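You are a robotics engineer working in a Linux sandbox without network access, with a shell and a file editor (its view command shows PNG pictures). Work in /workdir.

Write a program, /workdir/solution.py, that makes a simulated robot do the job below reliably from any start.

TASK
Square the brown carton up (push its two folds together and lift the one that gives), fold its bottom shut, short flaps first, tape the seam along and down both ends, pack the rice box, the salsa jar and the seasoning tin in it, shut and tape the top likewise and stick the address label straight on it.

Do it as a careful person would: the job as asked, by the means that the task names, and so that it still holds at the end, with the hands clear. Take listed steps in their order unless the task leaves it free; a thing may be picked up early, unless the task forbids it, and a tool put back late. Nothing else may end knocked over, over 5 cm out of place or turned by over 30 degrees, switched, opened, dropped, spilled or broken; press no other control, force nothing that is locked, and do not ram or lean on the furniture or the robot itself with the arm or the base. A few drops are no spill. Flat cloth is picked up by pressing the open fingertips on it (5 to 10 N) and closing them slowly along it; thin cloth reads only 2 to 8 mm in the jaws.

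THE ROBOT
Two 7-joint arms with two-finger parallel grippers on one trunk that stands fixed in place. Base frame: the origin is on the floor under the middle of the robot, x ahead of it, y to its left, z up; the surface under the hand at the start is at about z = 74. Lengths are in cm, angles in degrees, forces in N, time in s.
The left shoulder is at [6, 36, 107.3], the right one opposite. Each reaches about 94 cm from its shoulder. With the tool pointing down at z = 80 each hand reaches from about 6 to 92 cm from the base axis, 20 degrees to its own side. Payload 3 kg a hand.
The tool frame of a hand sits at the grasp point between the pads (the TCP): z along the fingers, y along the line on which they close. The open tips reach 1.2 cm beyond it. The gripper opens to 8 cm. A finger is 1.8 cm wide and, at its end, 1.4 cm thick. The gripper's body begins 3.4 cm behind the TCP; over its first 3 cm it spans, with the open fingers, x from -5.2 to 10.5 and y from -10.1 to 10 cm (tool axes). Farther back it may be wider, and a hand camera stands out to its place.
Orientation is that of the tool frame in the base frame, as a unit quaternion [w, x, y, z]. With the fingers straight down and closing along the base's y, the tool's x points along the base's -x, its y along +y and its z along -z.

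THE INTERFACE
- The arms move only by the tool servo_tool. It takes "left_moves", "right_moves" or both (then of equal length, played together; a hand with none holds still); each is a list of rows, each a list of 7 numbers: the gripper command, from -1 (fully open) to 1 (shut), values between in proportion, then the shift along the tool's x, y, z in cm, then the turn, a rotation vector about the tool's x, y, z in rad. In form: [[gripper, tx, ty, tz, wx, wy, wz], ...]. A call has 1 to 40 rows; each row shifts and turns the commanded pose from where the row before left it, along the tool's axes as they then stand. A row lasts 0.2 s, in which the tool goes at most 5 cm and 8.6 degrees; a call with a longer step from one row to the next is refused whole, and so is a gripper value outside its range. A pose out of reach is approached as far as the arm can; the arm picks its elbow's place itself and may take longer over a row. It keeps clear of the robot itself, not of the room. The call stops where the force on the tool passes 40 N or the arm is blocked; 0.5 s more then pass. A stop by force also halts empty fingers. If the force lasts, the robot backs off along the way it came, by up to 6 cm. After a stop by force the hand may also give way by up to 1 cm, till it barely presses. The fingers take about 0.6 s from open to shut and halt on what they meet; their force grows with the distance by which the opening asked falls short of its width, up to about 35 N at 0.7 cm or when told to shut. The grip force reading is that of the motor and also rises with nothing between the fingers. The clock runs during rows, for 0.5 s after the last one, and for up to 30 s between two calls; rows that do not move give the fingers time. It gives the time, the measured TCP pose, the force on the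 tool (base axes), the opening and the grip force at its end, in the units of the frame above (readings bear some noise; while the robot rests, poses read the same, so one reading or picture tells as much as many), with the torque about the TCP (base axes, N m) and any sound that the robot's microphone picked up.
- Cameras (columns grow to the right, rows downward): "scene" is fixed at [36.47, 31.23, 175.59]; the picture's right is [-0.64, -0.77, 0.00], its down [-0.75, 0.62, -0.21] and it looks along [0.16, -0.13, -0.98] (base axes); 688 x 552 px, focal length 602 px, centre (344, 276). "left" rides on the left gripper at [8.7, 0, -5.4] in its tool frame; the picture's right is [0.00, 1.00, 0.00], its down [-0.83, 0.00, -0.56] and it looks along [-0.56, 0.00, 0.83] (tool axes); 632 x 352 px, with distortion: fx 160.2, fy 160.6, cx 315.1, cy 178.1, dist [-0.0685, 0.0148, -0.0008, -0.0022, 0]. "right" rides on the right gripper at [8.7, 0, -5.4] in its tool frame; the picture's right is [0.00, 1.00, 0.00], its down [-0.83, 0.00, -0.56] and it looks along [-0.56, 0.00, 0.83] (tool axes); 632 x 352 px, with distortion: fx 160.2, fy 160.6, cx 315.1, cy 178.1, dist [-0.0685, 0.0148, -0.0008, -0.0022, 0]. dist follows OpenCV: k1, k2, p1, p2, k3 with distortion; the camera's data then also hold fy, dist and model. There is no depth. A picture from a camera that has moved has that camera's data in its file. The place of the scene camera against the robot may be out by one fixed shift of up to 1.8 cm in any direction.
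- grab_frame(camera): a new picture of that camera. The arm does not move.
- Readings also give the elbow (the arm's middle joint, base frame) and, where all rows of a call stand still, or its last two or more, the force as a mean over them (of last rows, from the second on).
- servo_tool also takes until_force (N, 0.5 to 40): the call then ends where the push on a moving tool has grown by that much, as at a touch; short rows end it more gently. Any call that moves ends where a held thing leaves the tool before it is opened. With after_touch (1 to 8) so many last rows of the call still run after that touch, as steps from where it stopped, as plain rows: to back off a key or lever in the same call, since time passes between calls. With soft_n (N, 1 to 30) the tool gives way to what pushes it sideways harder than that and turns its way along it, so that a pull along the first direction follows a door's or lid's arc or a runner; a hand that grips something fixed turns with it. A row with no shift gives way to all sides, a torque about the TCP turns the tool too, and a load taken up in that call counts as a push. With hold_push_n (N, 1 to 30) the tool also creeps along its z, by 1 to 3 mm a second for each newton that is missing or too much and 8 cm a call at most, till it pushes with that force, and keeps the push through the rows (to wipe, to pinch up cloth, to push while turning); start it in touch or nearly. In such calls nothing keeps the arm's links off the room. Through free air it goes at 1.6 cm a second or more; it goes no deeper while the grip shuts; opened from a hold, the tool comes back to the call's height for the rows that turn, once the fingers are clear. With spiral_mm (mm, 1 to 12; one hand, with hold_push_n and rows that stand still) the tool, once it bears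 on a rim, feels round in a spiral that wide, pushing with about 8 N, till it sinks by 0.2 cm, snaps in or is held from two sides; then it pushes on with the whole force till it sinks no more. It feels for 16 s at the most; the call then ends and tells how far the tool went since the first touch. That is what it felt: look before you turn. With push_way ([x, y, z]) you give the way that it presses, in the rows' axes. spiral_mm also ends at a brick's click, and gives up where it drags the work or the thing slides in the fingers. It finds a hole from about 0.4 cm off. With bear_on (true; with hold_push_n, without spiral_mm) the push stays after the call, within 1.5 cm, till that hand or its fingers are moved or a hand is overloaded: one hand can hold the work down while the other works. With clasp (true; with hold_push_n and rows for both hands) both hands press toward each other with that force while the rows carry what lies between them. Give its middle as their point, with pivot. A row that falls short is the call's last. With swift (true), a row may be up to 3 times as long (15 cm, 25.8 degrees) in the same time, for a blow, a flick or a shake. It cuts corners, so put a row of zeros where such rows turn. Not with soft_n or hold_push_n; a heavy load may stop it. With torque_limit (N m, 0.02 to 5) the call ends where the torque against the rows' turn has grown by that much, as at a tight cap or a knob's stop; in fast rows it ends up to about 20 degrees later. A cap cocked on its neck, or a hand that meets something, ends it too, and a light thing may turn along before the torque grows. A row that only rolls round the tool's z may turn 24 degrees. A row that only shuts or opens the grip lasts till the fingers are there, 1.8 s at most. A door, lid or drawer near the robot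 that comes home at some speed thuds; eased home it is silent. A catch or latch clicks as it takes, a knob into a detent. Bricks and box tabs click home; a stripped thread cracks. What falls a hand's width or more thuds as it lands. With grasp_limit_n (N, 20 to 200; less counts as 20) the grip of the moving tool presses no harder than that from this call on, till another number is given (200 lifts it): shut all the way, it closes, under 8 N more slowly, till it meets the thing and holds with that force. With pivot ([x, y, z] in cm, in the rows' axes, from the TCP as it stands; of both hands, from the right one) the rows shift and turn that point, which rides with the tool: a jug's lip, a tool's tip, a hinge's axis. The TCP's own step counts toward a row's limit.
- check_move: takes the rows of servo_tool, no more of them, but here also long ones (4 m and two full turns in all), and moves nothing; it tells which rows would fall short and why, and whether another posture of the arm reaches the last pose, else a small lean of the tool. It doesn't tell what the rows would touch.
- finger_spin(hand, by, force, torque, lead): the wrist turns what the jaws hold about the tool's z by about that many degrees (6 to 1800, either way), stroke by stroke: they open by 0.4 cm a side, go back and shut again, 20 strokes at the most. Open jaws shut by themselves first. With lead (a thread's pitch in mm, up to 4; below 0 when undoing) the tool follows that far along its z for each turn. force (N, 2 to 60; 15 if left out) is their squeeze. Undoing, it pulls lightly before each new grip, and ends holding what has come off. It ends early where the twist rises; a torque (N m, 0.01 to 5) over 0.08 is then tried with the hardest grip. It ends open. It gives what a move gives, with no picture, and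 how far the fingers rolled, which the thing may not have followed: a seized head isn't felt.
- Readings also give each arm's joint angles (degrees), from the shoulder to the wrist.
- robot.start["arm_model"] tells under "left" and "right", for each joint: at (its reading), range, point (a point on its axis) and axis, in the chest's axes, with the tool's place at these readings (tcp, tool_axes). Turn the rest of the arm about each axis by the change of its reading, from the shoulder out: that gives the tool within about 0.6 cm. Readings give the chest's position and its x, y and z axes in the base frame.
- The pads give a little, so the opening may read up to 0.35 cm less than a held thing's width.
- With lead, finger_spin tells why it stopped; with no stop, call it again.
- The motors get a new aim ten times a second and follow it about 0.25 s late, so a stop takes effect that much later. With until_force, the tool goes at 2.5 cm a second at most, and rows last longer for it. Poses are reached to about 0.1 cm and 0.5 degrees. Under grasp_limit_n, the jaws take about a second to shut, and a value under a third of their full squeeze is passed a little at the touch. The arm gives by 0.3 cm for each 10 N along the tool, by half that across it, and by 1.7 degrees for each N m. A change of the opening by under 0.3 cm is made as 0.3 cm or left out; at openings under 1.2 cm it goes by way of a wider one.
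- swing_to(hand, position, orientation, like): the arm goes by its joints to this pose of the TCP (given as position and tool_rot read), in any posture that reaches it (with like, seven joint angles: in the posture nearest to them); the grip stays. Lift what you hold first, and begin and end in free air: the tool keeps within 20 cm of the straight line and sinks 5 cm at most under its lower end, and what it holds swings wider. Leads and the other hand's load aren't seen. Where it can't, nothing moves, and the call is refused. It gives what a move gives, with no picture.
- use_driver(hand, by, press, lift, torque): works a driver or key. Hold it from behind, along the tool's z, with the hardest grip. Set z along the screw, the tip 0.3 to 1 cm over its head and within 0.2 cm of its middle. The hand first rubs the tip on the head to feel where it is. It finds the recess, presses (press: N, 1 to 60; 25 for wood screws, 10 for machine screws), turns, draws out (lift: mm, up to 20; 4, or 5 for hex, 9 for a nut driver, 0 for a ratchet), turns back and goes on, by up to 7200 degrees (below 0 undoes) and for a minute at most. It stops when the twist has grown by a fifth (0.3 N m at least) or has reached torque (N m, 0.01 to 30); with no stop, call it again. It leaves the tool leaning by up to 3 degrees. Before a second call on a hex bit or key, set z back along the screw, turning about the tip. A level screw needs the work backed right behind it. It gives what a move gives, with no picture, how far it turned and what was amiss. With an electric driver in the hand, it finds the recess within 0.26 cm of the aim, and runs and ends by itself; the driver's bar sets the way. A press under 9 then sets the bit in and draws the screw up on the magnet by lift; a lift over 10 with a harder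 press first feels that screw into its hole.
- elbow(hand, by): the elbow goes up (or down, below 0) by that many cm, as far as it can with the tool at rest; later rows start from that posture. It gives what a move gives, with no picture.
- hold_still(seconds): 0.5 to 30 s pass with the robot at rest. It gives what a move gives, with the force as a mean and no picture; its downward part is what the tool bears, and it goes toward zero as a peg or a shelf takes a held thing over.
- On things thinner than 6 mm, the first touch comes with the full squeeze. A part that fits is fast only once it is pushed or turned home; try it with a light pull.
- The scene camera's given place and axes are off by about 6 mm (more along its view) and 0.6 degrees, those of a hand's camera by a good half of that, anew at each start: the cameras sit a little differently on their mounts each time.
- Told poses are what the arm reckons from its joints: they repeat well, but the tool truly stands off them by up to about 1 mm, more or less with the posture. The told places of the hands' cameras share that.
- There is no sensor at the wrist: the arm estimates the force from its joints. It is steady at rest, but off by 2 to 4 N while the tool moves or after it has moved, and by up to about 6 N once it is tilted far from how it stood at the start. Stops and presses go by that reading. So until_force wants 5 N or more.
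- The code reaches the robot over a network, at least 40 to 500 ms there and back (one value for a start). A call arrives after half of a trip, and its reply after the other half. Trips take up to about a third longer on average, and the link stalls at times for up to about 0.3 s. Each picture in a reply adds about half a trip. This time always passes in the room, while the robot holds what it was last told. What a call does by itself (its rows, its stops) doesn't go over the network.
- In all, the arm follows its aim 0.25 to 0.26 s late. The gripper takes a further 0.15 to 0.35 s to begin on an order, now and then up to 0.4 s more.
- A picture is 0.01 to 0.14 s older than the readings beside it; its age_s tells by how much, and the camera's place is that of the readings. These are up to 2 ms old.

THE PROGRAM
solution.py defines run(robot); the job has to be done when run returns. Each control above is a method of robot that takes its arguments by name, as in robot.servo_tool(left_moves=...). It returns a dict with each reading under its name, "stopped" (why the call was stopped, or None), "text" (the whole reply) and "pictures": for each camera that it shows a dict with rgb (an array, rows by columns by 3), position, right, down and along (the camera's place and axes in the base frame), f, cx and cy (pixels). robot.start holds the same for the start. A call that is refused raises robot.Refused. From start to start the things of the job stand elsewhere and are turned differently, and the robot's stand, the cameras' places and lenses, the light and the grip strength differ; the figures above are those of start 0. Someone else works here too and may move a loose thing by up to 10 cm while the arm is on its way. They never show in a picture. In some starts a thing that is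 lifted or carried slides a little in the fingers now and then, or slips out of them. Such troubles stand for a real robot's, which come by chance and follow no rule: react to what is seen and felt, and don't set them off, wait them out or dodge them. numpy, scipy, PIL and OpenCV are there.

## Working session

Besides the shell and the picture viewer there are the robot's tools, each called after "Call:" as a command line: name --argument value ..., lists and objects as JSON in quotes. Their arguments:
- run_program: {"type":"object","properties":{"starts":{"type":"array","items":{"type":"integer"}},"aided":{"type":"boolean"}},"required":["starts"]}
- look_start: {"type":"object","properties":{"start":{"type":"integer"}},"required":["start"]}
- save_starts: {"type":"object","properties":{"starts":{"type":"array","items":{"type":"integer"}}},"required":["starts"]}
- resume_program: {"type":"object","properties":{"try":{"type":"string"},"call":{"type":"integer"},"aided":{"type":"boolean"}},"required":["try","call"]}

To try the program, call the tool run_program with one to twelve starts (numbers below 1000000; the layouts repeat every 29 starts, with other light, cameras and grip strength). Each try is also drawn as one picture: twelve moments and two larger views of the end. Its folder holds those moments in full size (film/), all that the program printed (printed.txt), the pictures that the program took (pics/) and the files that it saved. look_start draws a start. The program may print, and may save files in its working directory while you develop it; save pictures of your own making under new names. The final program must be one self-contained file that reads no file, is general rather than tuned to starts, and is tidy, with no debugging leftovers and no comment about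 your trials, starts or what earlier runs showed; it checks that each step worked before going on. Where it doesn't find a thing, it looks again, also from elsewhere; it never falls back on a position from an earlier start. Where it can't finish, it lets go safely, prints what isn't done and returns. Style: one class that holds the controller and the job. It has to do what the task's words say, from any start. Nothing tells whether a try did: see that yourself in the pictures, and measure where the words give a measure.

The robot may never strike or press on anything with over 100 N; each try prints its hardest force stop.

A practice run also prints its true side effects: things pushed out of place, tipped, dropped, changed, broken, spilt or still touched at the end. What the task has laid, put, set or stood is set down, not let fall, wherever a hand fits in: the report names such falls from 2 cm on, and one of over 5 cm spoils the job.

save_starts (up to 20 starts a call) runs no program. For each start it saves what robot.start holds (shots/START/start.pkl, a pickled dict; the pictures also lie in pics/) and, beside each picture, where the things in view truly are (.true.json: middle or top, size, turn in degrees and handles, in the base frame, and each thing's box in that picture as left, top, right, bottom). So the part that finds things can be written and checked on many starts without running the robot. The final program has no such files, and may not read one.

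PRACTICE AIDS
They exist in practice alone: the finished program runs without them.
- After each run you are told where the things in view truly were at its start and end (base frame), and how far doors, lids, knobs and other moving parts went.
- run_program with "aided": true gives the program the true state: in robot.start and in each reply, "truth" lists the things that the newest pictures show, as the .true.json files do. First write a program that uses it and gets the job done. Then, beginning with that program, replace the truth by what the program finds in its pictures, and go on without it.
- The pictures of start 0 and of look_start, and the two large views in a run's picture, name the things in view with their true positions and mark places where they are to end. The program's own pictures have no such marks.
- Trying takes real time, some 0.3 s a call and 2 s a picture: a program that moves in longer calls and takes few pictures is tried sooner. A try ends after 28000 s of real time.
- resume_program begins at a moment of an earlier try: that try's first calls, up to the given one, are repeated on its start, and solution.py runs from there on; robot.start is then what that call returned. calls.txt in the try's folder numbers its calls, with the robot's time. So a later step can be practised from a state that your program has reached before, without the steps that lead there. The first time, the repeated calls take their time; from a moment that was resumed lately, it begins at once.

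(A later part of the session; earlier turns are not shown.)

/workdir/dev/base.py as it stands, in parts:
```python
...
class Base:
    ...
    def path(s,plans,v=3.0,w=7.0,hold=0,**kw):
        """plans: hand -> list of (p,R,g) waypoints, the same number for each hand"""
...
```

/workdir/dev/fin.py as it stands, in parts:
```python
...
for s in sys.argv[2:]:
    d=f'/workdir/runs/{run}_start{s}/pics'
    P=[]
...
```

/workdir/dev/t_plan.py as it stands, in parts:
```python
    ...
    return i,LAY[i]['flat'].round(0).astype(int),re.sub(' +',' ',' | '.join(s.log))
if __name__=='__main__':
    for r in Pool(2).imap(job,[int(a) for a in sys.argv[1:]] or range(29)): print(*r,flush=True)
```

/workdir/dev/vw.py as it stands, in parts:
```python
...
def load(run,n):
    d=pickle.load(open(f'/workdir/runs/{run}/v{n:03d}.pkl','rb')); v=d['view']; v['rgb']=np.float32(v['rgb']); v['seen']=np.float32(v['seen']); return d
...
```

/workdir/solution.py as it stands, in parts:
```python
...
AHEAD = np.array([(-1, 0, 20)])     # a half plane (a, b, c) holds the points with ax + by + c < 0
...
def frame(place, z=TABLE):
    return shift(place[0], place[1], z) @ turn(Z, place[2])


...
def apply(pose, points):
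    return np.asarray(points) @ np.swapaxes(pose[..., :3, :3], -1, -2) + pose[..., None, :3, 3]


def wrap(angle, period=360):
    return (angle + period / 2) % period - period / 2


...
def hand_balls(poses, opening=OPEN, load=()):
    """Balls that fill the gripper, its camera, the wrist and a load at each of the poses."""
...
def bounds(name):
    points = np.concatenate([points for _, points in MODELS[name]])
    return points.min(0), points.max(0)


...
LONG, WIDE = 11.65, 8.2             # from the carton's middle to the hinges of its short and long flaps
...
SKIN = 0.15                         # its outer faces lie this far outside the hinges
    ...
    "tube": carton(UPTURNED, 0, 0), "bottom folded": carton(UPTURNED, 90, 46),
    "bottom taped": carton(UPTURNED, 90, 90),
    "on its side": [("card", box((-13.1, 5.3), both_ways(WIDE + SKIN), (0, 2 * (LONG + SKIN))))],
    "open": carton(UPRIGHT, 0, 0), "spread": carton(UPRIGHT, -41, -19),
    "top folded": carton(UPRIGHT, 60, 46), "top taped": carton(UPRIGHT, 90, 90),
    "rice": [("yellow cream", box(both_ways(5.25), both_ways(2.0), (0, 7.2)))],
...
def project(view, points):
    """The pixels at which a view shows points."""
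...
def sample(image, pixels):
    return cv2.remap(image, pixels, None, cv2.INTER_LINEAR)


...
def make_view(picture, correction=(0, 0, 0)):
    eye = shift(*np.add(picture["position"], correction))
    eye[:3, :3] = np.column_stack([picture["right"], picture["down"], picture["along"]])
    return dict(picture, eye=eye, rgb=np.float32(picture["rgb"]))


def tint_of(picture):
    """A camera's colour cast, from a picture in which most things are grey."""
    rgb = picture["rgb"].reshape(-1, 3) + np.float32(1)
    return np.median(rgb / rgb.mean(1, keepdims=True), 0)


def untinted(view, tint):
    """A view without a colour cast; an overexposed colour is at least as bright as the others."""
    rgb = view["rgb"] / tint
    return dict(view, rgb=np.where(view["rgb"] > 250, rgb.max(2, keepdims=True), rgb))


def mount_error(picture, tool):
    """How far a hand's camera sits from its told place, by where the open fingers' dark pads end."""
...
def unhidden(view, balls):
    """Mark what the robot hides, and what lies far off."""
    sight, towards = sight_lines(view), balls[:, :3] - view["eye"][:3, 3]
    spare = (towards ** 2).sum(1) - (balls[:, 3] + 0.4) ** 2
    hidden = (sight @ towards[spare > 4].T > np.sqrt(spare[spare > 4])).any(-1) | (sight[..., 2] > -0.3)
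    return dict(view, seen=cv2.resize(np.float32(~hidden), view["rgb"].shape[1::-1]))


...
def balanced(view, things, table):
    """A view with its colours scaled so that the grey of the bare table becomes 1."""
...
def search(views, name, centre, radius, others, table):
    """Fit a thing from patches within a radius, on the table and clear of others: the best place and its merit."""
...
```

View /tmp/m.png

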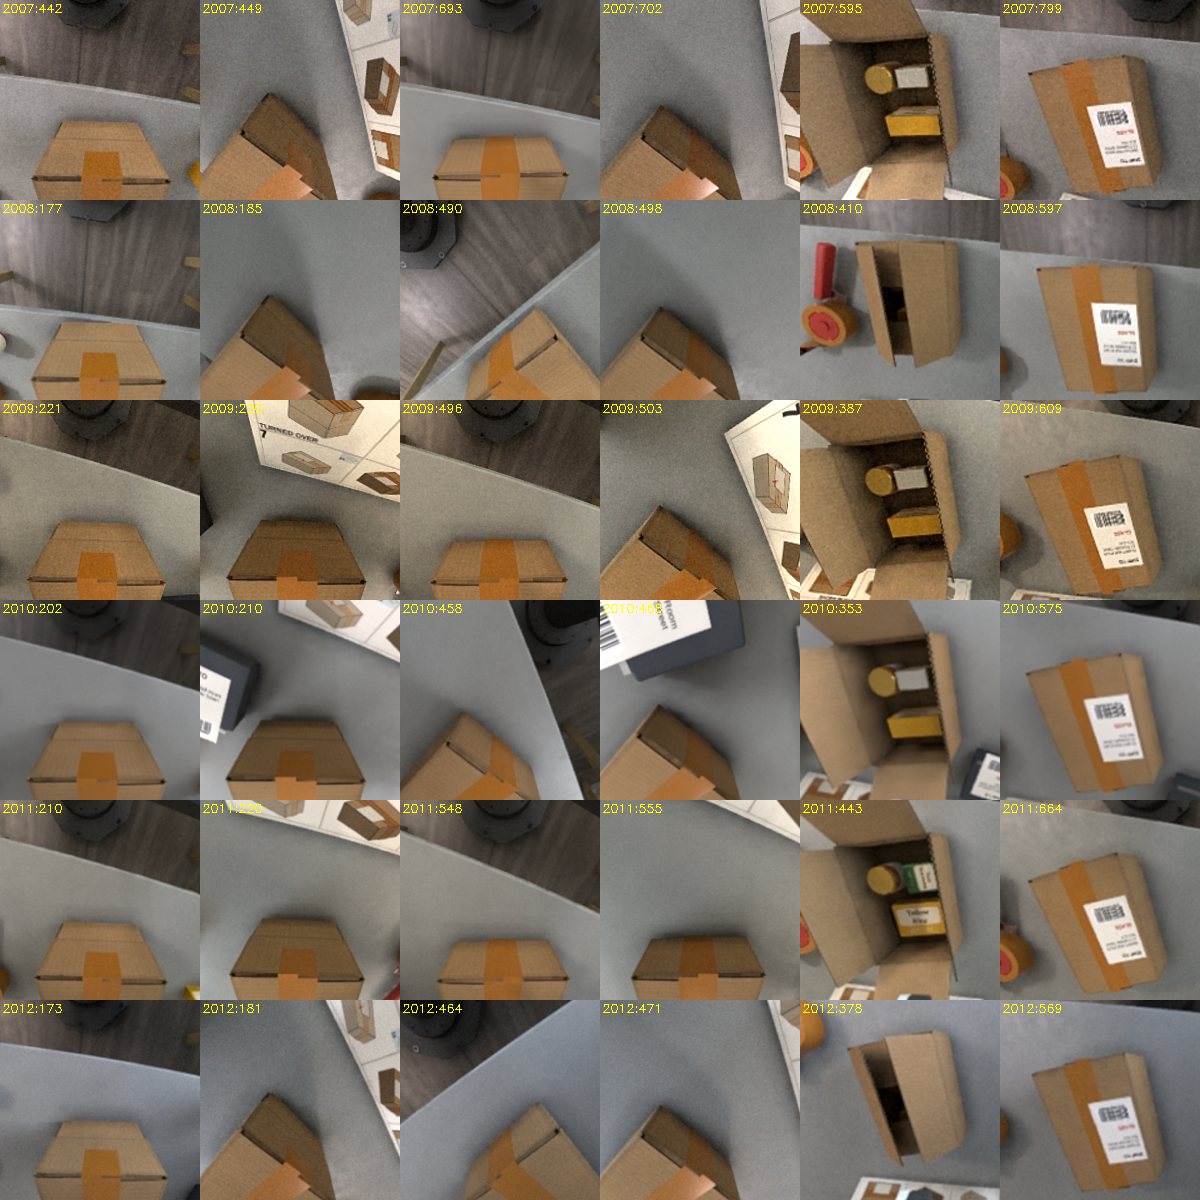

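```bash
cd /workdir && cat > dev/allp.py <<'E'
# allp.py run start from to [cam] -> /tmp/m.png
import sys,glob,json,cv2,numpy as np
d=f'/workdir/runs/{sys.argv[1]}_start{sys.argv[2]}/pics'; a,b=int(sys.argv[3]),int(sys.argv[4])
P=sorted((int(f.split('/')[-1].split('_')[0]),f) for f in glob.glob(d+'/*.png'))
ns={n for n,_ in P}
P=[(n,f) for n,f in P if a<=n<=b and 'scene' not in f and not ('right' in f and n-1 in ns)]
ims=[]
for n,f in P:
    im=cv2.imread(f)[0:280,110:520].astype(float); im=np.clip(im*130/np.percentile(im,70),0,255).astype(np.uint8).copy()
    im=cv2.resize(im,(300,205),interpolation=cv2.INTER_AREA); cv2.putText(im,f.split('/')[-1][:-4],(2,12),0,0.4,(0,255,255),1); ims.append(im)
while len(ims)%4: ims.append(np.zeros_like(ims[0]))
cv2.imwrite('/tmp/m.png',np.vstack([np.hstack(ims[i:i+4]) for i in range(0,len(ims),4)]))
print(len(P))
E
python dev/allp.py 096 2007 60 450; grep -n "swing_to\|grab" runs/096_start2007/calls.txt | awk '{printf "%s(%s)%s ", $1, $2, substr($4,1,1)}' | sed 's/[0-9]*://g' | head -c 2500
```

```text
25
4(3.6)g 5(3.9)g 8(6.7)g 9(7.0)g 12(9.6)g 13(9.8)g 19(46.1)g 21(47.6)g 40(79.6)g 41(79.9)g 51(100.9)g 52(101.2)g 53(105.0)s 57(112.3)g 58(112.6)g 70(155.3)g 71(155.6)g 74(158.3)g 75(158.7)g 76(163.0)s 80(171.3)g 81(171.6)g 93(213.6)g 94(213.8)g 108(248.1)g 109(248.3)g 110(252.7)s 111(254.5)s 124(284.8)g 125(285.1)g 131(293.9)g 133(295.5)g 139(308.9)s 140(311.2)s 141(312.7)s 142(315.0)s 143(316.6)s 144(319.9)s 193(412.1)g 194(412.4)g 200(420.0)g 204(426.4)s 208(429.5)g 212(439.2)s 216(443.5)g 218(445.1)g 224(459.0)s 276(554.9)g 277(555.2)g 283(562.8)g 290(571.8)g 292(579.9)s 304(602.9)g 305(603.2)g 308(609.4)s 312(613.7)g 314(615.3)g 320(629.8)s 321(630.9)s 322(634.5)s 323(636.1)s 324(639.1)s 325(640.9)s 326(641.9)s 327(643.9)s 328(645.4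)s 329(647.3)s 330(648.8)s 331(650.4)s 332(654.0)s 383(748.9)s 386(750.9)g 387(751.1)g 393(758.7)g 400(768.0)g 402(776.3)s 403(778.7)s 415(808.4)s 416(811.8)s 419(813.1)g 420(813.3)g 421(821.3)s 435(851.5)g 436(851.7)g 437(856.7)s 438(858.9)s 439(860.3)s 440(861.7)s 452(886.8)g 453(887.1)g 456(892.3)s 457(893.8)s 458(896.0)s 462(899.9)g 464(901.4)g 470(912.8)s 483(931.1)g 484(931.6)g 490(939.2)g 492(940.8)g 498(953.6)s 509(971.8)s 512(973.9)g 513(974.2)g 516(981.1)s 520(985.2)g 522(986.8)g 528(998.8)s 541(1017.2)g 542(1017.4)g 543(1020.6)s 544(1022.3)s 558(1057.4)g 559(1057.7)g 565(1066.5)g 567(1068.2)g 573(1082.3)s 574(1083.7)s 575(1085.8)s 576(1088.2)s 577(1089.9)s 578(1093.0)s 579(1095.5)s 629(1189.7)g 630(1190.0)g 636(1196.7)g 640(1205.5)s 644(1209.0)g 648(1214.6)s 649(1217.0)s 653(1220.5)g 670(1257.9)g 674(1264.2)g 675(1264.5)g 739(1350.2)g 740(1350.4)g 
```

View /tmp/m.png

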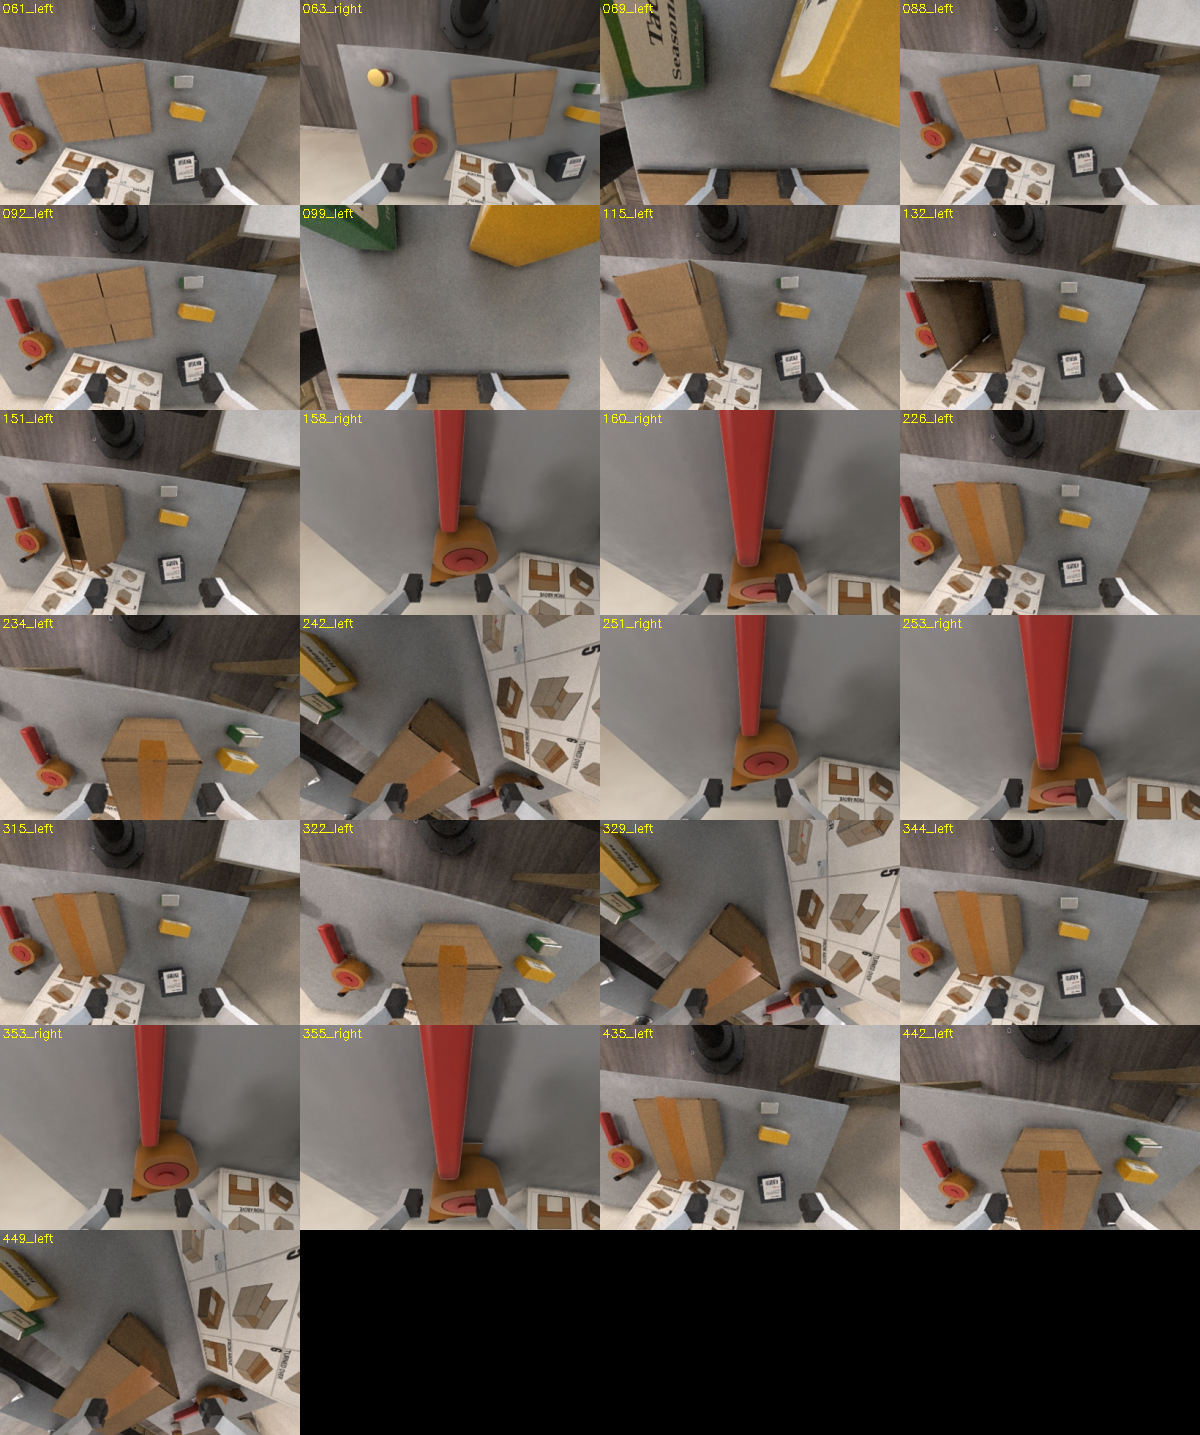

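```bash
cd /workdir && python - <<'E'
import cv2,numpy as np,glob
def c(run,n):
    f=glob.glob(f'runs/096_start{run}/pics/{n:03d}_*.png')[0]
    im=cv2.imread(f)[100:240,240:400].astype(float); im=np.clip(im*150/np.percentile(im,70),0,255).astype(np.uint8)
    im=cv2.resize(im,(400,350),interpolation=cv2.INTER_CUBIC); cv2.putText(im,f'{run}:{n}',(2,14),0,0.5,(0,255,255),1); return im
import os
print(sorted(os.listdir('runs/096_start2004/pics'))[::2])
cv2.imwrite('/tmp/m.png',np.hstack([c(2007,242),c(2007,329),c(2007,449)]))
E
grep -n "def shows_tape" -A22 src/b_sight.py; grep -n "def taping" -B3 -A45 src/b_ways.py
```

```text
['000_left.json', '000_right.json', '000_scene.json', '004_left.json', '005_right.json', '009_left.json', '010_right.json', '013_left.json', '014_right.json', '018_left.json', '019_right.json', '024_left.json', '025_right.json', '044_left.json', '045_right.json', '066_left.json', '067_right.json', '088_left.json', '089_right.json', '096_right.json', '098_right.json', '164_left.json', '165_right.json', '172_left.json', '179_right.json', '181_right.json', '244_left.json', '245_right.json', '252_left.json', '268_left.json', '269_right.json', '275_right.json', '278_right.json', '334_left.json', '335_right.json', '342_left.json', '349_left.json', '378_left.json', '379_right.json', '394_left.json', '395_right.json', '412_left.json', '413_right.json', '419_left.json', '421_left.json', '443_left.json', '444_right.json', '450_right.json', '452_right.json', '473_left.json', '474_right.json', '480_left.json', '482_left.json', '510_left.json', '511_right.json', '526_left.json', '527_right.json', '540_left.json', '541_right.json', '547_right.json', '549_right.json', '606_left.json', '607_right.json', '613_left.json', '620_left.json', '629_left.json', '646_left.json',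 '650_left.json', '651_right.json', '724_left.json', '725_right.json']
249:def shows_tape(views, pose, line):
250-    """Whether each point (x, z) of a line in the carton's frame is more orange than the card on both sides."""
251-    points = np.array([apply(pose, [(x, y, z) for y in (-1.2, -0.6, 0.6, 1.2, -5.5, -4.5, 4.5, 5.5)]) for x, z in line])
252-    found = np.zeros(len(line), bool)
253-    for view in views:
254-        rgb = sample(view["rgb"], project(view, points)) + 0.02
255-        tint = np.log(rgb[..., 0] / rgb[..., 2])
256-        found |= np.median(tint[:, :4], 1) - np.median(tint[:, 4:], 1) > 0.09
257-    return found.all()
258-
259-
260-def filling(views, pose):
261-    """The area in which the open carton shows something other than card."""
262-    xs, ys = np.meshgrid(np.arange(-10, 10, 0.25), np.arange(-6.5, 6.5, 0.25))
263-    areas = []
264-    for view in views:
265-        rgb = sample(view["rgb"], project(view, apply(pose, np.dstack([xs, ys, np.full_like(xs, 7.5)]))))
266-        hue, saturation, brightness = cv2.split(cv2.cvtColor(cv2.GaussianBlur(rgb, (0, 0), 1.2), cv2.COLOR_RGB2HSV))
267-        other = (np.abs(wrap(hue - np.percentile(hue, 25))) > 5) | (saturation < 0.6 * np.median(saturation))
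268-        areas.append(np.sum(other & (brightness > np.percentile(brightness, 30))) / 16)
269-    return np.mean(areas)
270-
271-
224-    return touching((along, 0, hinge + up), turn(Y, -tilt) @ pointing(-Z, -X), (0.9 * np.sign(tilt), 0, TIP))
225-
226-
227:def taping(hinge):
228-    """Roll the tape up the far wall, along the seam and down the near wall, and draw the gun off to cut it.
229-
230-    Each part but the first begins where the roller is felt to bear on a face.
231-    """
232-    def gun(*points):
233-        return only("right", [rolling(hinge, *point) for point in points])
234-
235-    def holder(*points):
236-        return only("left", [pressing(hinge, *point) for point in points])
237-
238-    steadying = touching((7, 4.5, hinge), turn(X, -30) @ pointing(-Z, -X), (0, 5.4, TIP))
239-    aside = only("left", [shift(y=6) @ pressing(hinge, -9, 5, 20), shift(-8, 16, 8) @ steadying])
240-    return ([(3, [(shift(y=6) @ pressing(hinge, -8, 12, 40), shift(y=-8) @ rolling(hinge, 10, 11, 62)),
241-                  (pressing(hinge, -8, 9, 40), rolling(hinge, 15, 8, 72))] + holder((-8, 7, 40))),
242-             (1.5, holder((-8, 1, 40))), (0.4, holder((-8, -0.35, 40))), (3, gun((15, -4, 79), (13.8, -4, 82)))],
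243-            [(0.7, gun((12.4, -4, 82), (12.1, -3.6, 82), (11.7, -0.6, 82))),
244-             (0.5, gun((12.9, 0.6, 82), (12.6, 1.6, 82), (11.6, 2, 82), (10.3, 2, 82)))],
245-            [(1, gun((10.3, 1, 82), (-2, 1, 90))), (3, holder((-8, 3, 40)) + aside),
246-             (1, gun((-3.5, 1, 75), (-5, 0.95, 60), (-6, 0.8, 45), (-7, 0.7, 36))),
247-             (3, only("left", [shift(0, 10, 10) @ steadying, shift(0, 2, 8) @ steadying, shift(z=1.5) @ steadying])),
248-             (0.3, only("left", [shift(z=-0.6) @ steadying])), (1, gun((-11.3, 0.7, 36))),
249-             (0.5, gun((-12.6, 1.1, 33), (-13.8, 0.5, 28), (-13.8, -1.2, 17)))],
250-            [(0.7, gun((-12.4, -1.2, 17), (-12.4, -0.6, 17), (-12.1, -4.6, 17))),
251-             (1, gun((-14.5, -4.6, 36), (-18, -5.5, 54), (-23.5, -6, 70))),
252-             (3, [(shift(0, 8, 14) @ steadying, rolling(hinge, -23.5, 4, 70)),
253-                  (shift(0, 12, 14) @ steadying, shift(y=-8) @ rolling(hinge, -4, 13, 62))])])
254-
255-
256-FLOOR = 0.65        # the height of the carton's floor
257-SLOTS = {"rice": (4.6, 2.7), "jar": (-4.7, -3.2), "tin": (-4.7, 3.2)}       # where the TCP lets each go
258-
259-
260-def grasps(name, leans=(0,)):
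261-    """The ways to hold a thing from above: (cost, the hand's pose in the thing's frame, the width held)."""
262-    if name == "gun":
263-        return [(0, GUN_GRIP, 2.2)]
264-    length, width, height = np.ptp(bounds(name), axis=0)
265-    options = {"rice": [(off / 3, yaw, off, width) for yaw in (0, 180) for off in (1.2, 2.4)],
266-               "tin": [(0, yaw, 0, width) for yaw in (0, 180)] + [(1.5, yaw, 0, length) for yaw in (90, 270)],
267-               "jar": [(0, yaw, 0, width) for yaw in range(0, 360, 30)]}
268-    options = options.get(name, [(0, yaw, 1.8 if length > 8 else -0.6, width) for yaw in (0, 180)])
269-    height -= 2.2 if name == "jar lying" else 0.6
270-    return [(cost + abs(lean) / 10, turn(Z, yaw) @ shift(off, 0, height) @ turn(Y, lean) @ pointing(-Z, -X), held)
271-            for cost, yaw, off, held in options for lean in leans]
272-
```

View /tmp/m.png

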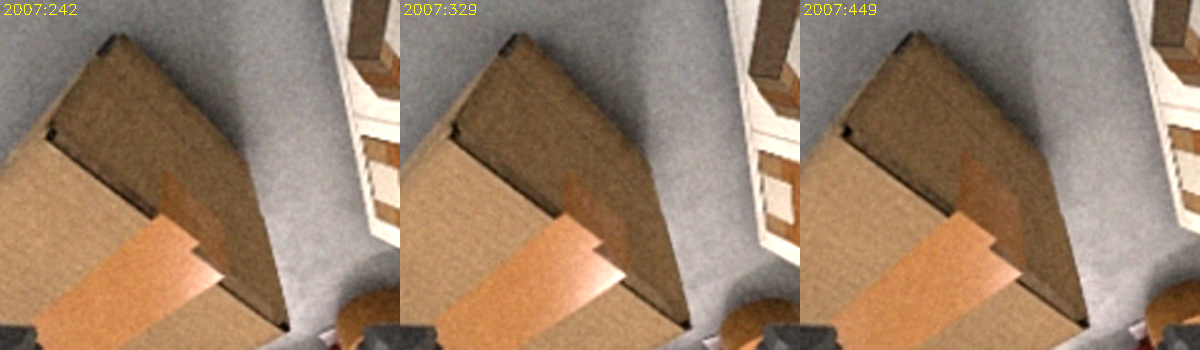

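```bash
cd /workdir && cat dev/py; cat dev/vw.py | head -30; sed -n 1,60p src/b_sight.py; cat src/a_models.py | head -60
```

```text
#!/bin/sh
cd /workdir; OMP_NUM_THREADS=1 OPENBLAS_NUM_THREADS=1 PYTHONPATH=/workdir/dev:$PYTHONPATH exec timeout ${T:-550} python "$@"
import sys,glob,pickle; sys.path.insert(0,'/workdir/dev')
from see import *
def load(run,n):
    d=pickle.load(open(f'/workdir/runs/{run}/v{n:03d}.pkl','rb')); v=d['view']; v['rgb']=np.float32(v['rgb']); v['seen']=np.float32(v['seen']); return d
def pair(run,n): return [load(run,k)['view'] for k in (n-1,n)]
def raw(v,gain=120): return np.uint8(np.clip(v['rgb'][:,:,::-1]*gain,0,255))


def project(view, points):
    """The pixels at which a view shows points."""
    local = apply(np.linalg.inv(view["eye"]), np.reshape(points, (-1, 3)))
    x, y = np.clip(local[:, :2] / np.maximum(local[:, 2:], 1e-3), -2.6, 2.6).T
    k1, k2, p1, p2, k3 = view["dist"]
    r2 = x * x + y * y
    gain = 1 + r2 * (k1 + r2 * (k2 + r2 * k3))
    u = view["cx"] + view["f"] * (x * gain + 2 * p1 * x * y + p2 * (r2 + 2 * x * x))
    v = view["cy"] + view["fy"] * (y * gain + 2 * p2 * x * y + p1 * (r2 + 2 * y * y))
    return np.stack([u, v], -1).reshape(np.shape(points)[:-1] + (2,)).astype(np.float32)


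def sample(image, pixels):
    return cv2.remap(image, pixels, None, cv2.INTER_LINEAR)


def rays(view, pixels):
    lens = np.array([[view["f"], 0, view["cx"]], [0, view["fy"], view["cy"]], [0, 0, 1]])
    flat = cv2.undistortPoints(np.float64(pixels).reshape(-1, 1, 2), lens, np.float64(view["dist"]))[:, 0]
    out = np.c_[flat, np.ones(len(flat))] @ view["eye"][:3, :3].T
    return (out / np.linalg.norm(out, axis=1, keepdims=True)).reshape(np.shape(pixels)[:-1] + (3,))


def level(view, points, z):
    """Where the lines of sight to points cross the height z."""
    eye = view["eye"][:3, 3]
    return eye[:2] + (points[:, :2] - eye[:2]) * (z - eye[2]) / np.minimum(points[:, 2:] - eye[2], -1e-3)


def make_view(picture, correction=(0, 0, 0)):
    eye = shift(*np.add(picture["position"], correction))
    eye[:3, :3] = np.column_stack([picture["right"], picture["down"], picture["along"]])
    return dict(picture, eye=eye, rgb=np.float32(picture["rgb"]))


def tint_of(picture):
    """A camera's colour cast, from a picture in which most things are grey."""
    rgb = picture["rgb"].reshape(-1, 3) + np.float32(1)
    return np.median(rgb / rgb.mean(1, keepdims=True), 0)


def untinted(view, tint):
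    """A view without a colour cast; an overexposed colour is at least as bright as the others."""
    rgb = view["rgb"] / tint
    return dict(view, rgb=np.where(view["rgb"] > 250, rgb.max(2, keepdims=True), rgb))


def mount_error(picture, tool):
    """How far a hand's camera sits from its told place, by where the open fingers' dark pads end."""
    view = make_view(picture)
    light = np.log(cv2.GaussianBlur(view["rgb"].mean(2), (0, 0), 0.8) + 20)
    corners = np.array(PAD_EDGE)
    shares = np.linspace(0.1, 0.9, 9)[:, None, None]
    edge = (corners[:-1] + shares * np.diff(corners, axis=0)).reshape(-1, 3)
    edge = np.r_[edge, edge * (1, -1, 1)]
    outward = np.float32(np.sign(edge[:, 1:2]) * (1.6, 0))
    best = np.zeros(3)
    for step in (0.1, 0.02):


def box(xs, ys, zs):
    return np.array(list(itertools.product(xs, ys, zs)), float)


def drum(x, y, radius, zs):
    return np.array([(x + radius * cos(a), y + radius * sin(a), z) for a in range(0, 360, 15) for z in zs])


def both_ways(half):
    return -half, half


def bounds(name):
    points = np.concatenate([points for _, points in MODELS[name]])
    return points.min(0), points.max(0)


def lattice(low, high):
    """Small balls that fill a box."""
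    points = box(*(np.linspace(a, b, 2 + int((b - a) / 3)) for a, b in zip(low, high)))
    return np.c_[points, np.zeros(len(points))]


def blocks_of(things):
    """The obstacles that some things are, given as {model: place}."""
    blocks = []
    for name, place in things.items():
        if name == "leaflet":
            blocks += [block(frame(place) @ LEAFLET, (0, -21.5, -20), (25, 21.5, 31))]
        elif name == "jar":
            blocks += [block(frame(place) @ turn(Z, a), (-2.7, -1.5, -5), (2.7, 1.5, 7)) for a in (0, 60, 120)]
        else:
            blocks += [block(frame(place), points.min(0) - 5 * Z * (points[:, 2].min() < 2), points.max(0))
                       for _, points in MODELS[name]]
    return blocks


def carton(hinge, short, long):
    """The standing carton, with its upper flaps folded in by these angles."""
    parts = [box(both_ways(LONG + SKIN), both_ways(WIDE + SKIN), (0, hinge + SKIN))]
    for side in (1, -1):
        parts.append(np.concatenate([box((side * (LONG - out * sin(short)),), both_ways(WIDE - 0.3),
                                         (hinge - 0.35 + out * cos(short),)) for out in (0, FLAP)]))
        parts.append(np.concatenate([box(both_ways(LONG - 0.2), (side * (WIDE - out * sin(long)),),
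                                         (hinge + out * cos(long),)) for out in (0, FLAP)]))
    return [("card", part) for part in parts]


LONG, WIDE = 11.65, 8.2             # from the carton's middle to the hinges of its short and long flaps
WALL, FLAP = 10.1, 8.05             # the height of its walls and of its flaps
UPTURNED, UPRIGHT = 18.2, 10.4      # the height of the upper hinges, upside down and the right way up
SKIN = 0.15                         # its outer faces lie this far outside the hinges
PAD_EDGE = [(0.76, 5.0, 0.95), (0.76, 5.0, -0.44), (-0.98, 5.0, -0.44)]     # of the open finger at +y
RIM = 0.8
LEAFLET = shift(-9.6) @ turn(Y, 34)     # the leaflet leans back from its lower edge
SHEET = apply(LEAFLET, box((0,), both_ways(21), (0, 30)))

# Hue (or None), saturation and brightness of each colour, where the table's grey has brightness 1.
```

```bash
cd /workdir && python - <<'E'
import cv2,glob,json
best=[]
for f in glob.glob('shots/*/pics/*scene.true.json'):
    d=json.load(open(f))
    things=d if isinstance(d,list) else d.get('things',d)
    for t in things:
        if t.get('name')=='leaflet':
            b=t.get('box') or t.get('box_px')
            best.append(((b[2]-b[0])*(b[3]-b[1]),f,b))
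best.sort(reverse=True); print(best[:3])
f,b=best[0][1].replace('.true.json','.png'),[int(x) for x in best[0][2]]
im=cv2.imread(f)[max(b[1],0):b[3],max(b[0],0):b[2]]
cv2.imwrite('/tmp/m.png',cv2.resize(im,None,fx=3.5,fy=3.5,interpolation=cv2.INTER_CUBIC))
E
```

```text
[(112344, 'shots/14/pics/000_scene.true.json', [0, 0, 372, 302]), (100440, 'shots/1065/pics/000_scene.true.json', [328, 0, 688, 279]), (91195, 'shots/1048/pics/000_scene.true.json', [0, 0, 305, 299])]
```

View /tmp/m.png

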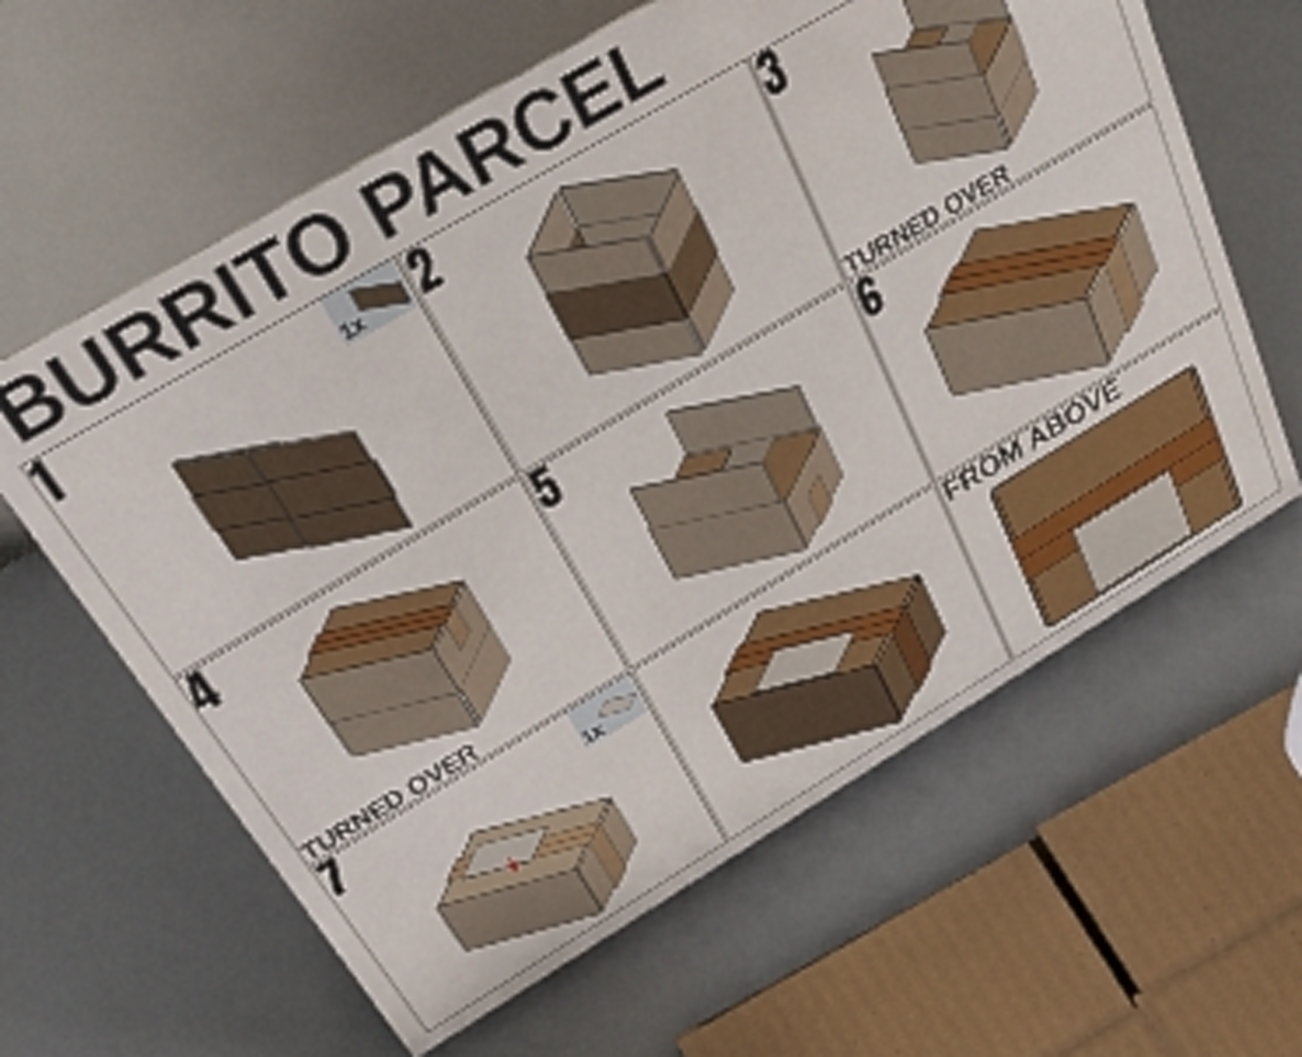

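```bash
cd /workdir && sed -n 60,175p src/b_sight.py; grep -n "mounts\|tints" src/c_motion.py; sed -n 205,226p src/b_ways.py; grep -n "def feel" -A22 src/c_motion.py
```

```text
    for step in (0.1, 0.02):
        errors = best + step * np.array(list(itertools.product(range(-11, 12), repeat=3)))
        pixels = project(view, apply(tool, edge - errors[:, None]))
        contrast = sample(light, pixels + outward) - sample(light, pixels - outward)
        best = errors[np.argmax(np.tanh(contrast / 0.7).sum(1))]
    return best


def sight_lines(view):
    """The rays through every fourth pixel."""
    height, width = view["rgb"].shape[:2]
    return rays(view, np.dstack(np.meshgrid(np.arange(1.5, width, 4), np.arange(1.5, height, 4))))


def unhidden(view, balls):
    """Mark what the robot hides, and what lies far off."""
    sight, towards = sight_lines(view), balls[:, :3] - view["eye"][:3, 3]
    spare = (towards ** 2).sum(1) - (balls[:, 3] + 0.4) ** 2
    hidden = (sight @ towards[spare > 4].T > np.sqrt(spare[spare > 4])).any(-1) | (sight[..., 2] > -0.3)
    return dict(view, seen=cv2.resize(np.float32(~hidden), view["rgb"].shape[1::-1]))


def without(view, things):
    """A view in which some things, given as {model: place}, are hidden."""
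    seen = view["seen"].copy()
    for name, place in things.items():
        for points in [SHEET] if name == "leaflet" else [points for _, points in MODELS[name]]:
            cv2.fillConvexPoly(seen, cv2.convexHull(np.int32(project(view, apply(frame(place), points)))), 0)
    return dict(view, seen=seen)


def balanced(view, things, table):
    """A view with its colours scaled so that the grey of the bare table becomes 1."""
    sight = sight_lines(view)
    colours, seen, bare = (cv2.resize(image, sight.shape[1::-1], interpolation=cv2.INTER_AREA)
                           for image in (view["rgb"], view["seen"], without(view, things)["seen"]))
    spots = level(view, view["eye"][:3, 3] + sight.reshape(-1, 3), TABLE)
    inside = (spots @ table[:, :2].T + table[:, 2]).max(1).reshape(seen.shape) < 0
    for region in (bare * inside, seen):
        greys = colours[(region > 0.9) & (sight[..., 2] < -0.6) & (colours.min(2) > 0.78 * colours.max(2))]
        if len(greys) > 50:
            return dict(view, rgb=view["rgb"] / np.float32(np.median(greys[greys.mean(1) > 0.7 * np.median(greys)], 0)))
    return dict(view, rgb=view["rgb"] / np.median(view["rgb"]))


def evidence(rgb, colours):
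    """How well each pixel has one of the named colours, from -1 to 1."""
    hue, saturation, brightness = cv2.split(cv2.cvtColor(rgb, cv2.COLOR_RGB2HSV))
    best = np.full_like(hue, -1)
    for colour in colours.split():
        hues, saturations, values = COLOURS[colour]
        value = brightness
        if colour == "silver":      # it is only a little brighter or warmer than the table next to it
            table = np.median(np.r_[rgb[(saturation < 0.2) & (brightness > 0.7)], [(1, 1, 1)]], 0)
            red, green, blue = cv2.split(cv2.GaussianBlur(rgb, (0, 0), 1.5) / table + 0.01)
            value = green * (red / blue) ** 3
        margins = [(saturation - saturations[0]) / 0.1, (saturations[1] - saturation) / 0.1,
                   (value - values[0]) / 0.2, (values[1] - value) / 0.15]
        if hues:
            margins.append((np.ptp(hues) / 2 - np.abs(wrap(hue - np.mean(hues)))) / 4)
        best = np.maximum(best, np.minimum(np.min(margins, 0), 0.2 if colour == "pale" else 1))
    return np.float32(best)


def outlines(view, model, place, z):
    pose = frame(place)
    return [level(view, apply(pose, points), z) for _, points in model]


def matcher(views, model, places, reach, scale):
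    """A function that tells how well a model matches the views, within a reach of these places.

    Each view is laid out flat at the model's top, with `scale` pixels to the cm. The model is painted
    on it part by part, with a rim round it that should have none of the parts' first colours.
    """
    z = TABLE + max(points[:, 2].max() for _, points in model)
    colours, sheets = list(dict(model)), []
    for view in views:
        cover = np.concatenate([np.concatenate(outlines(view, model, place, z)) for place in places])
        low, high = cover.min(0) - reach, cover.max(0) + reach
        xs, ys = np.meshgrid(*(np.arange(a, min(b, a + 120), 1 / scale) for a, b in zip(low, high)))
        pixels = project(view, np.dstack([xs, ys, np.full_like(xs, z)]))
        seen = sample(view["seen"], pixels)
        rgb = sample(view["rgb"], pixels) * (seen > 0)[..., None]
        rim = -np.max([evidence(rgb, colour.split()[0]) for colour in colours], 0)
        weight = 1 / np.sum((view["eye"][:3, 3] - (*places[0][:2], z)) ** 2)
        sheets.append((view, low, weight, seen, [rim * seen, *(evidence(rgb, colour) * seen for colour in colours)]))

    def match(place):
        """For the rim and for each colour: the evidence in it, the area that is seen, and its whole area."""
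        totals = np.zeros((len(colours) + 1, 3))
        for view, low, weight, seen, maps in sheets:
            canvas = np.zeros(seen.shape, np.uint8)
            hulls = [cv2.convexHull(np.int32(np.round((outline - low) * scale * 16)))
                     for outline in outlines(view, model, place, z)]
            cv2.polylines(canvas, hulls, True, 1, int(2 * RIM * scale), shift=4)
            for (colour, _), hull in zip(model, hulls):
                cv2.fillConvexPoly(canvas, hull, colours.index(colour) + 2, shift=4)
            for index, values in enumerate(maps):
                mask = cv2.compare(canvas, index + 1, cv2.CMP_EQ)
                area = weight * cv2.countNonZero(mask)
                totals[index] += area * cv2.mean(values, mask)[0], area * cv2.mean(seen, mask)[0], area
        return totals

    return match


def climb(score, place, steps, rounds):
    """Go uphill from a place, with steps that are halved so many times."""
    place, steps, best = np.array(place, float), np.array(steps, float), score(place)
    for _ in range(rounds):
        for _ in range(8):
            start = best
            for move in np.r_[np.diag(steps), -np.diag(steps)]:
                value = score(place + move) if move.any() else best
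                if value > best:
13:        self.mounts = {hand: mount_error(robot.start["pictures"][hand], self.pose(hand)) for hand in HANDS}
14:        self.tints = {hand: tint_of(robot.start["pictures"][hand]) for hand in HANDS}
            (3, [long_flaps(UPRIGHT, *point) for point in ((4, 4), (-1, 9), (-8, 14))])]


# The hand on the gun's handle, in the gun's frame. It leans so that the camera keeps the gun from drooping.
GUN_GRIP = shift(-4, -1.7, 2.6) @ turn(Y, -15) @ pointing(-Z, -X)
ROLLER = shift(14.2, -5.15, 3.35)
GUN_BALLS = placed(np.linalg.inv(GUN_GRIP), np.array(
    [(x, -1.7, 2.9, 1.6) for x in (-14, -11, -8)]
    + [(x, y, z, 1.2) for z in (1.2, 4.6) for x, y in (
        (14.2, -5.15), (12, -2.5), (10, 0), *((3.6 + 4.1 * cos(a), 0.9 + 4.1 * sin(a)) for a in range(0, 360, 45)))]))


def rolling(hinge, along, up, tilt):
    """The right hand, with the gun's roller at a point and its handle raised by the tilt."""
    return shift(along, 0, hinge + up) @ turn(Y, tilt) @ turn(X, 90) @ np.linalg.inv(ROLLER) @ GUN_GRIP


def pressing(hinge, along, up, tilt):
    """The left hand, with one finger on each long flap."""
    return touching((along, 0, hinge + up), turn(Y, -tilt) @ pointing(-Z, -X), (0.9 * np.sign(tilt), 0, TIP))


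285:    def feel(self, hand, direction, force, enough=bool):
286-        """Go on in small steps until the hand pushes with a force, or something yields just short of it."""
287-        free, pushes = self.force(hand), []
288-        for _ in range(22):
289-            self.go(hand, shift(*0.2 * direction) @ self.aim[hand], rest=1)
290-            pushes.append((free - self.force(hand)) @ direction / force)
291-            if pushes[-1] > 1 or sum(push > 0.7 for push in pushes) > 2 or enough():
292-                return
293-        raise RuntimeError(f"the {hand} hand feels nothing")
294-
295-    def grip(self, opening, *hands):
296-        self.opening.update({hand: min(opening, OPEN) for hand in hands})
297-        self.move({hand: [self.aim[hand]] for hand in hands}, rest=4, jolts=1)
298-
299-    def rise(self, *hands):
300-        low = {hand: [self.gate(hand, self.aim[hand])] for hand in hands if self.aim[hand][2, 3] < HIGH - 0.5}
301-        if low:
302-            self.move(low)
303-
304-    def enter(self, ways, blocks, detour=True):
305-        """Bring the hands high above the beginnings of their ways, in postures that suit the ways."""
306-        self.rise(*ways)
307-        refusal = "it is out of reach"
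```

```bash
cd /workdir && cat > dev/tails.py <<'E'
# tails.py run starts... : length of the tape's tails, from the pictures of a final run
import sys,glob,json,cv2,numpy as np
sys.path.insert(0,'/workdir')
from solution import *
from multiprocessing import Pool
run=sys.argv[1]
def pic(f):
    j=json.load(open(f[:-4]+'.json')); j['rgb']=cv2.imread(f)[:,:,::-1].copy(); return j
def tool_of(p):
    R=np.column_stack([p['right'],p['down'],p['along']]); C=np.column_stack([(0,1,0),(-0.829,0,-0.559),(-0.559,0,0.829)])
    T=np.eye(4); T[:3,:3]=Rotation.from_matrix(R@C.T).as_matrix(); T[:3,3]=np.array(p['position'])-T[:3,:3]@np.array([8.7,0,-5.4]); return T
def one(s):
    d=f'/workdir/runs/{run}_start{s}/pics'
    P=sorted((int(f.split('/')[-1].split('_')[0]),f.split('_')[-1][:-4],f) for f in glob.glob(d+'/*.png') if 'scene' not in f)
    first={h:pic(f) for n,h,f in P if n==0}
    mounts={h:mount_error(p,tool_of(p)) for h,p in first.items()}; tints={h:tint_of(p) for h,p in first.items()}
    def view(h,f):
        p=pic(f); T=tool_of(p); v=untinted(make_view(p,T[:3,:3]@mounts[h]),tints[h])
        v=unhidden(v,hand_balls(T[None],8).reshape(-1,4)); return balanced(v,{},AHEAD),T
    ns={p[0] for p in P}; out=[]; ims=[]; cache={}
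    for i,(n,h,f) in enumerate(P):
        if n==0 or n-1 in ns or n+1 in ns: continue
        T=tool_of(pic(f))
        if T[2,2]>-0.995: continue
        state='bottom taped' if abs(T[2,3]-101.35)<0.15 else 'top taped' if abs(T[2,3]-93.55)<0.15 else None
        if not state: continue
        k=max(j for j in range(i) if P[j][0]+1 in ns and P[j][0]>0)
        if k not in cache:
            vs=[view(*P[j][1:]) for j in (k,k+1)]
            mid=(vs[0][1][:2,3]+vs[1][1][:2,3])/2
            cache[k]=search([v for v,_ in vs],state,mid,15,{},AHEAD)
        place,merit=cache[k]; place=np.array([*place[:2],wrap(place[2],180)]); pose=frame(place)
        end=np.sign(apply(np.linalg.inv(pose),T[:3,3])[0,0]); top=bounds(state)[1][2]
        v,_=view(h,f)
        ys,zs=np.meshgrid(np.arange(-9,9,0.1),np.arange(1.5,-10.5,-0.1))
        rgb=sample(v['rgb'],project(v,apply(pose,np.dstack([np.full_like(ys,end*(LONG+SKIN)),ys,top+zs]))))
        t=np.log((rgb[...,0]+.02)/(rgb[...,2]+.02)); y=np.abs(ys[0])
        prof=np.median(t[:,y<1.5],1)-np.median(t[:,(y>4)&(y<6)],1); prof=cv2.GaussianBlur(prof[:,None],(1,7),0)[:,0]
        lev=np.median(prof[(zs[:,0]<-1.3)&(zs[:,0]>-2.3)]); bad=np.where((zs[:,0]<-1.8)&(prof<lev/2))[0]
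        L=-zs[bad[0],0] if len(bad) else 10
        out.append(f"{state[0]}{'far' if end>0 else 'near'}@{n}={L:.1f}")
        im=np.uint8(np.clip(rgb[:,:,::-1]*130/np.percentile(rgb[30:],80),0,255)).copy()
        for c in range(0,11): cv2.line(im,(0,15+10*c),(6 if c%5 else 14,15+10*c),(255,255,0))
        cv2.putText(im,out[-1],(20,114),0,0.4,(0,255,255),1); ims.append(im[:,:150])
    ims=(ims+[np.zeros((120,150,3),np.uint8)]*8)[:8]
    return f"{s}: "+' '.join(out),np.hstack(ims)
if __name__=='__main__':
    with Pool(4) as p: R=p.map(one,sys.argv[2:])
    print('\n'.join(r[0] for r in R)); cv2.imwrite('/tmp/m.png',np.vstack([r[1] for r in R]))
E
dev/py dev/tails.py 096 $(seq 2001 2012)
```

```text
2001: bnear@178=6.0 bfar@188=4.3 tnear@457=10.0 tfar@466=10.0
2002: bnear@218=6.1 bfar@225=5.6 tnear@485=10.0 tfar@494=10.0
2003: bnear@224=5.9 bfar@231=4.2 tnear@474=5.4 tfar@482=8.2
2004: bnear@172=1.9 bnear@252=2.0 bnear@342=5.3 bfar@349=6.7 tnear@613=9.5 tfar@620=10.0
2005: bnear@207=5.9 bfar@215=5.5 tnear@463=10.4 tfar@471=10.0
2006: bnear@203=5.9 bfar@211=6.4 tnear@479=10.0 tfar@487=4.7
2007: bnear@234=6.1 bfar@242=3.9 bfar@329=3.9 bnear@442=6.2 bfar@449=5.2 tnear@693=10.0 tfar@702=10.0
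2008: bnear@177=6.1 bfar@185=5.7 tnear@490=10.0 tfar@498=10.0
2009: bnear@221=6.2 bfar@230=5.7 tnear@496=10.0 tfar@503=4.4
2010: bnear@202=5.9 bfar@210=6.1 tnear@458=9.8 tfar@466=4.6
2011: bnear@210=5.8 bfar@220=6.3 tnear@548=10.0 tfar@555=10.0
2012: bnear@173=6.2 bfar@181=3.7 tnear@464=10.0 tfar@471=10.0
```

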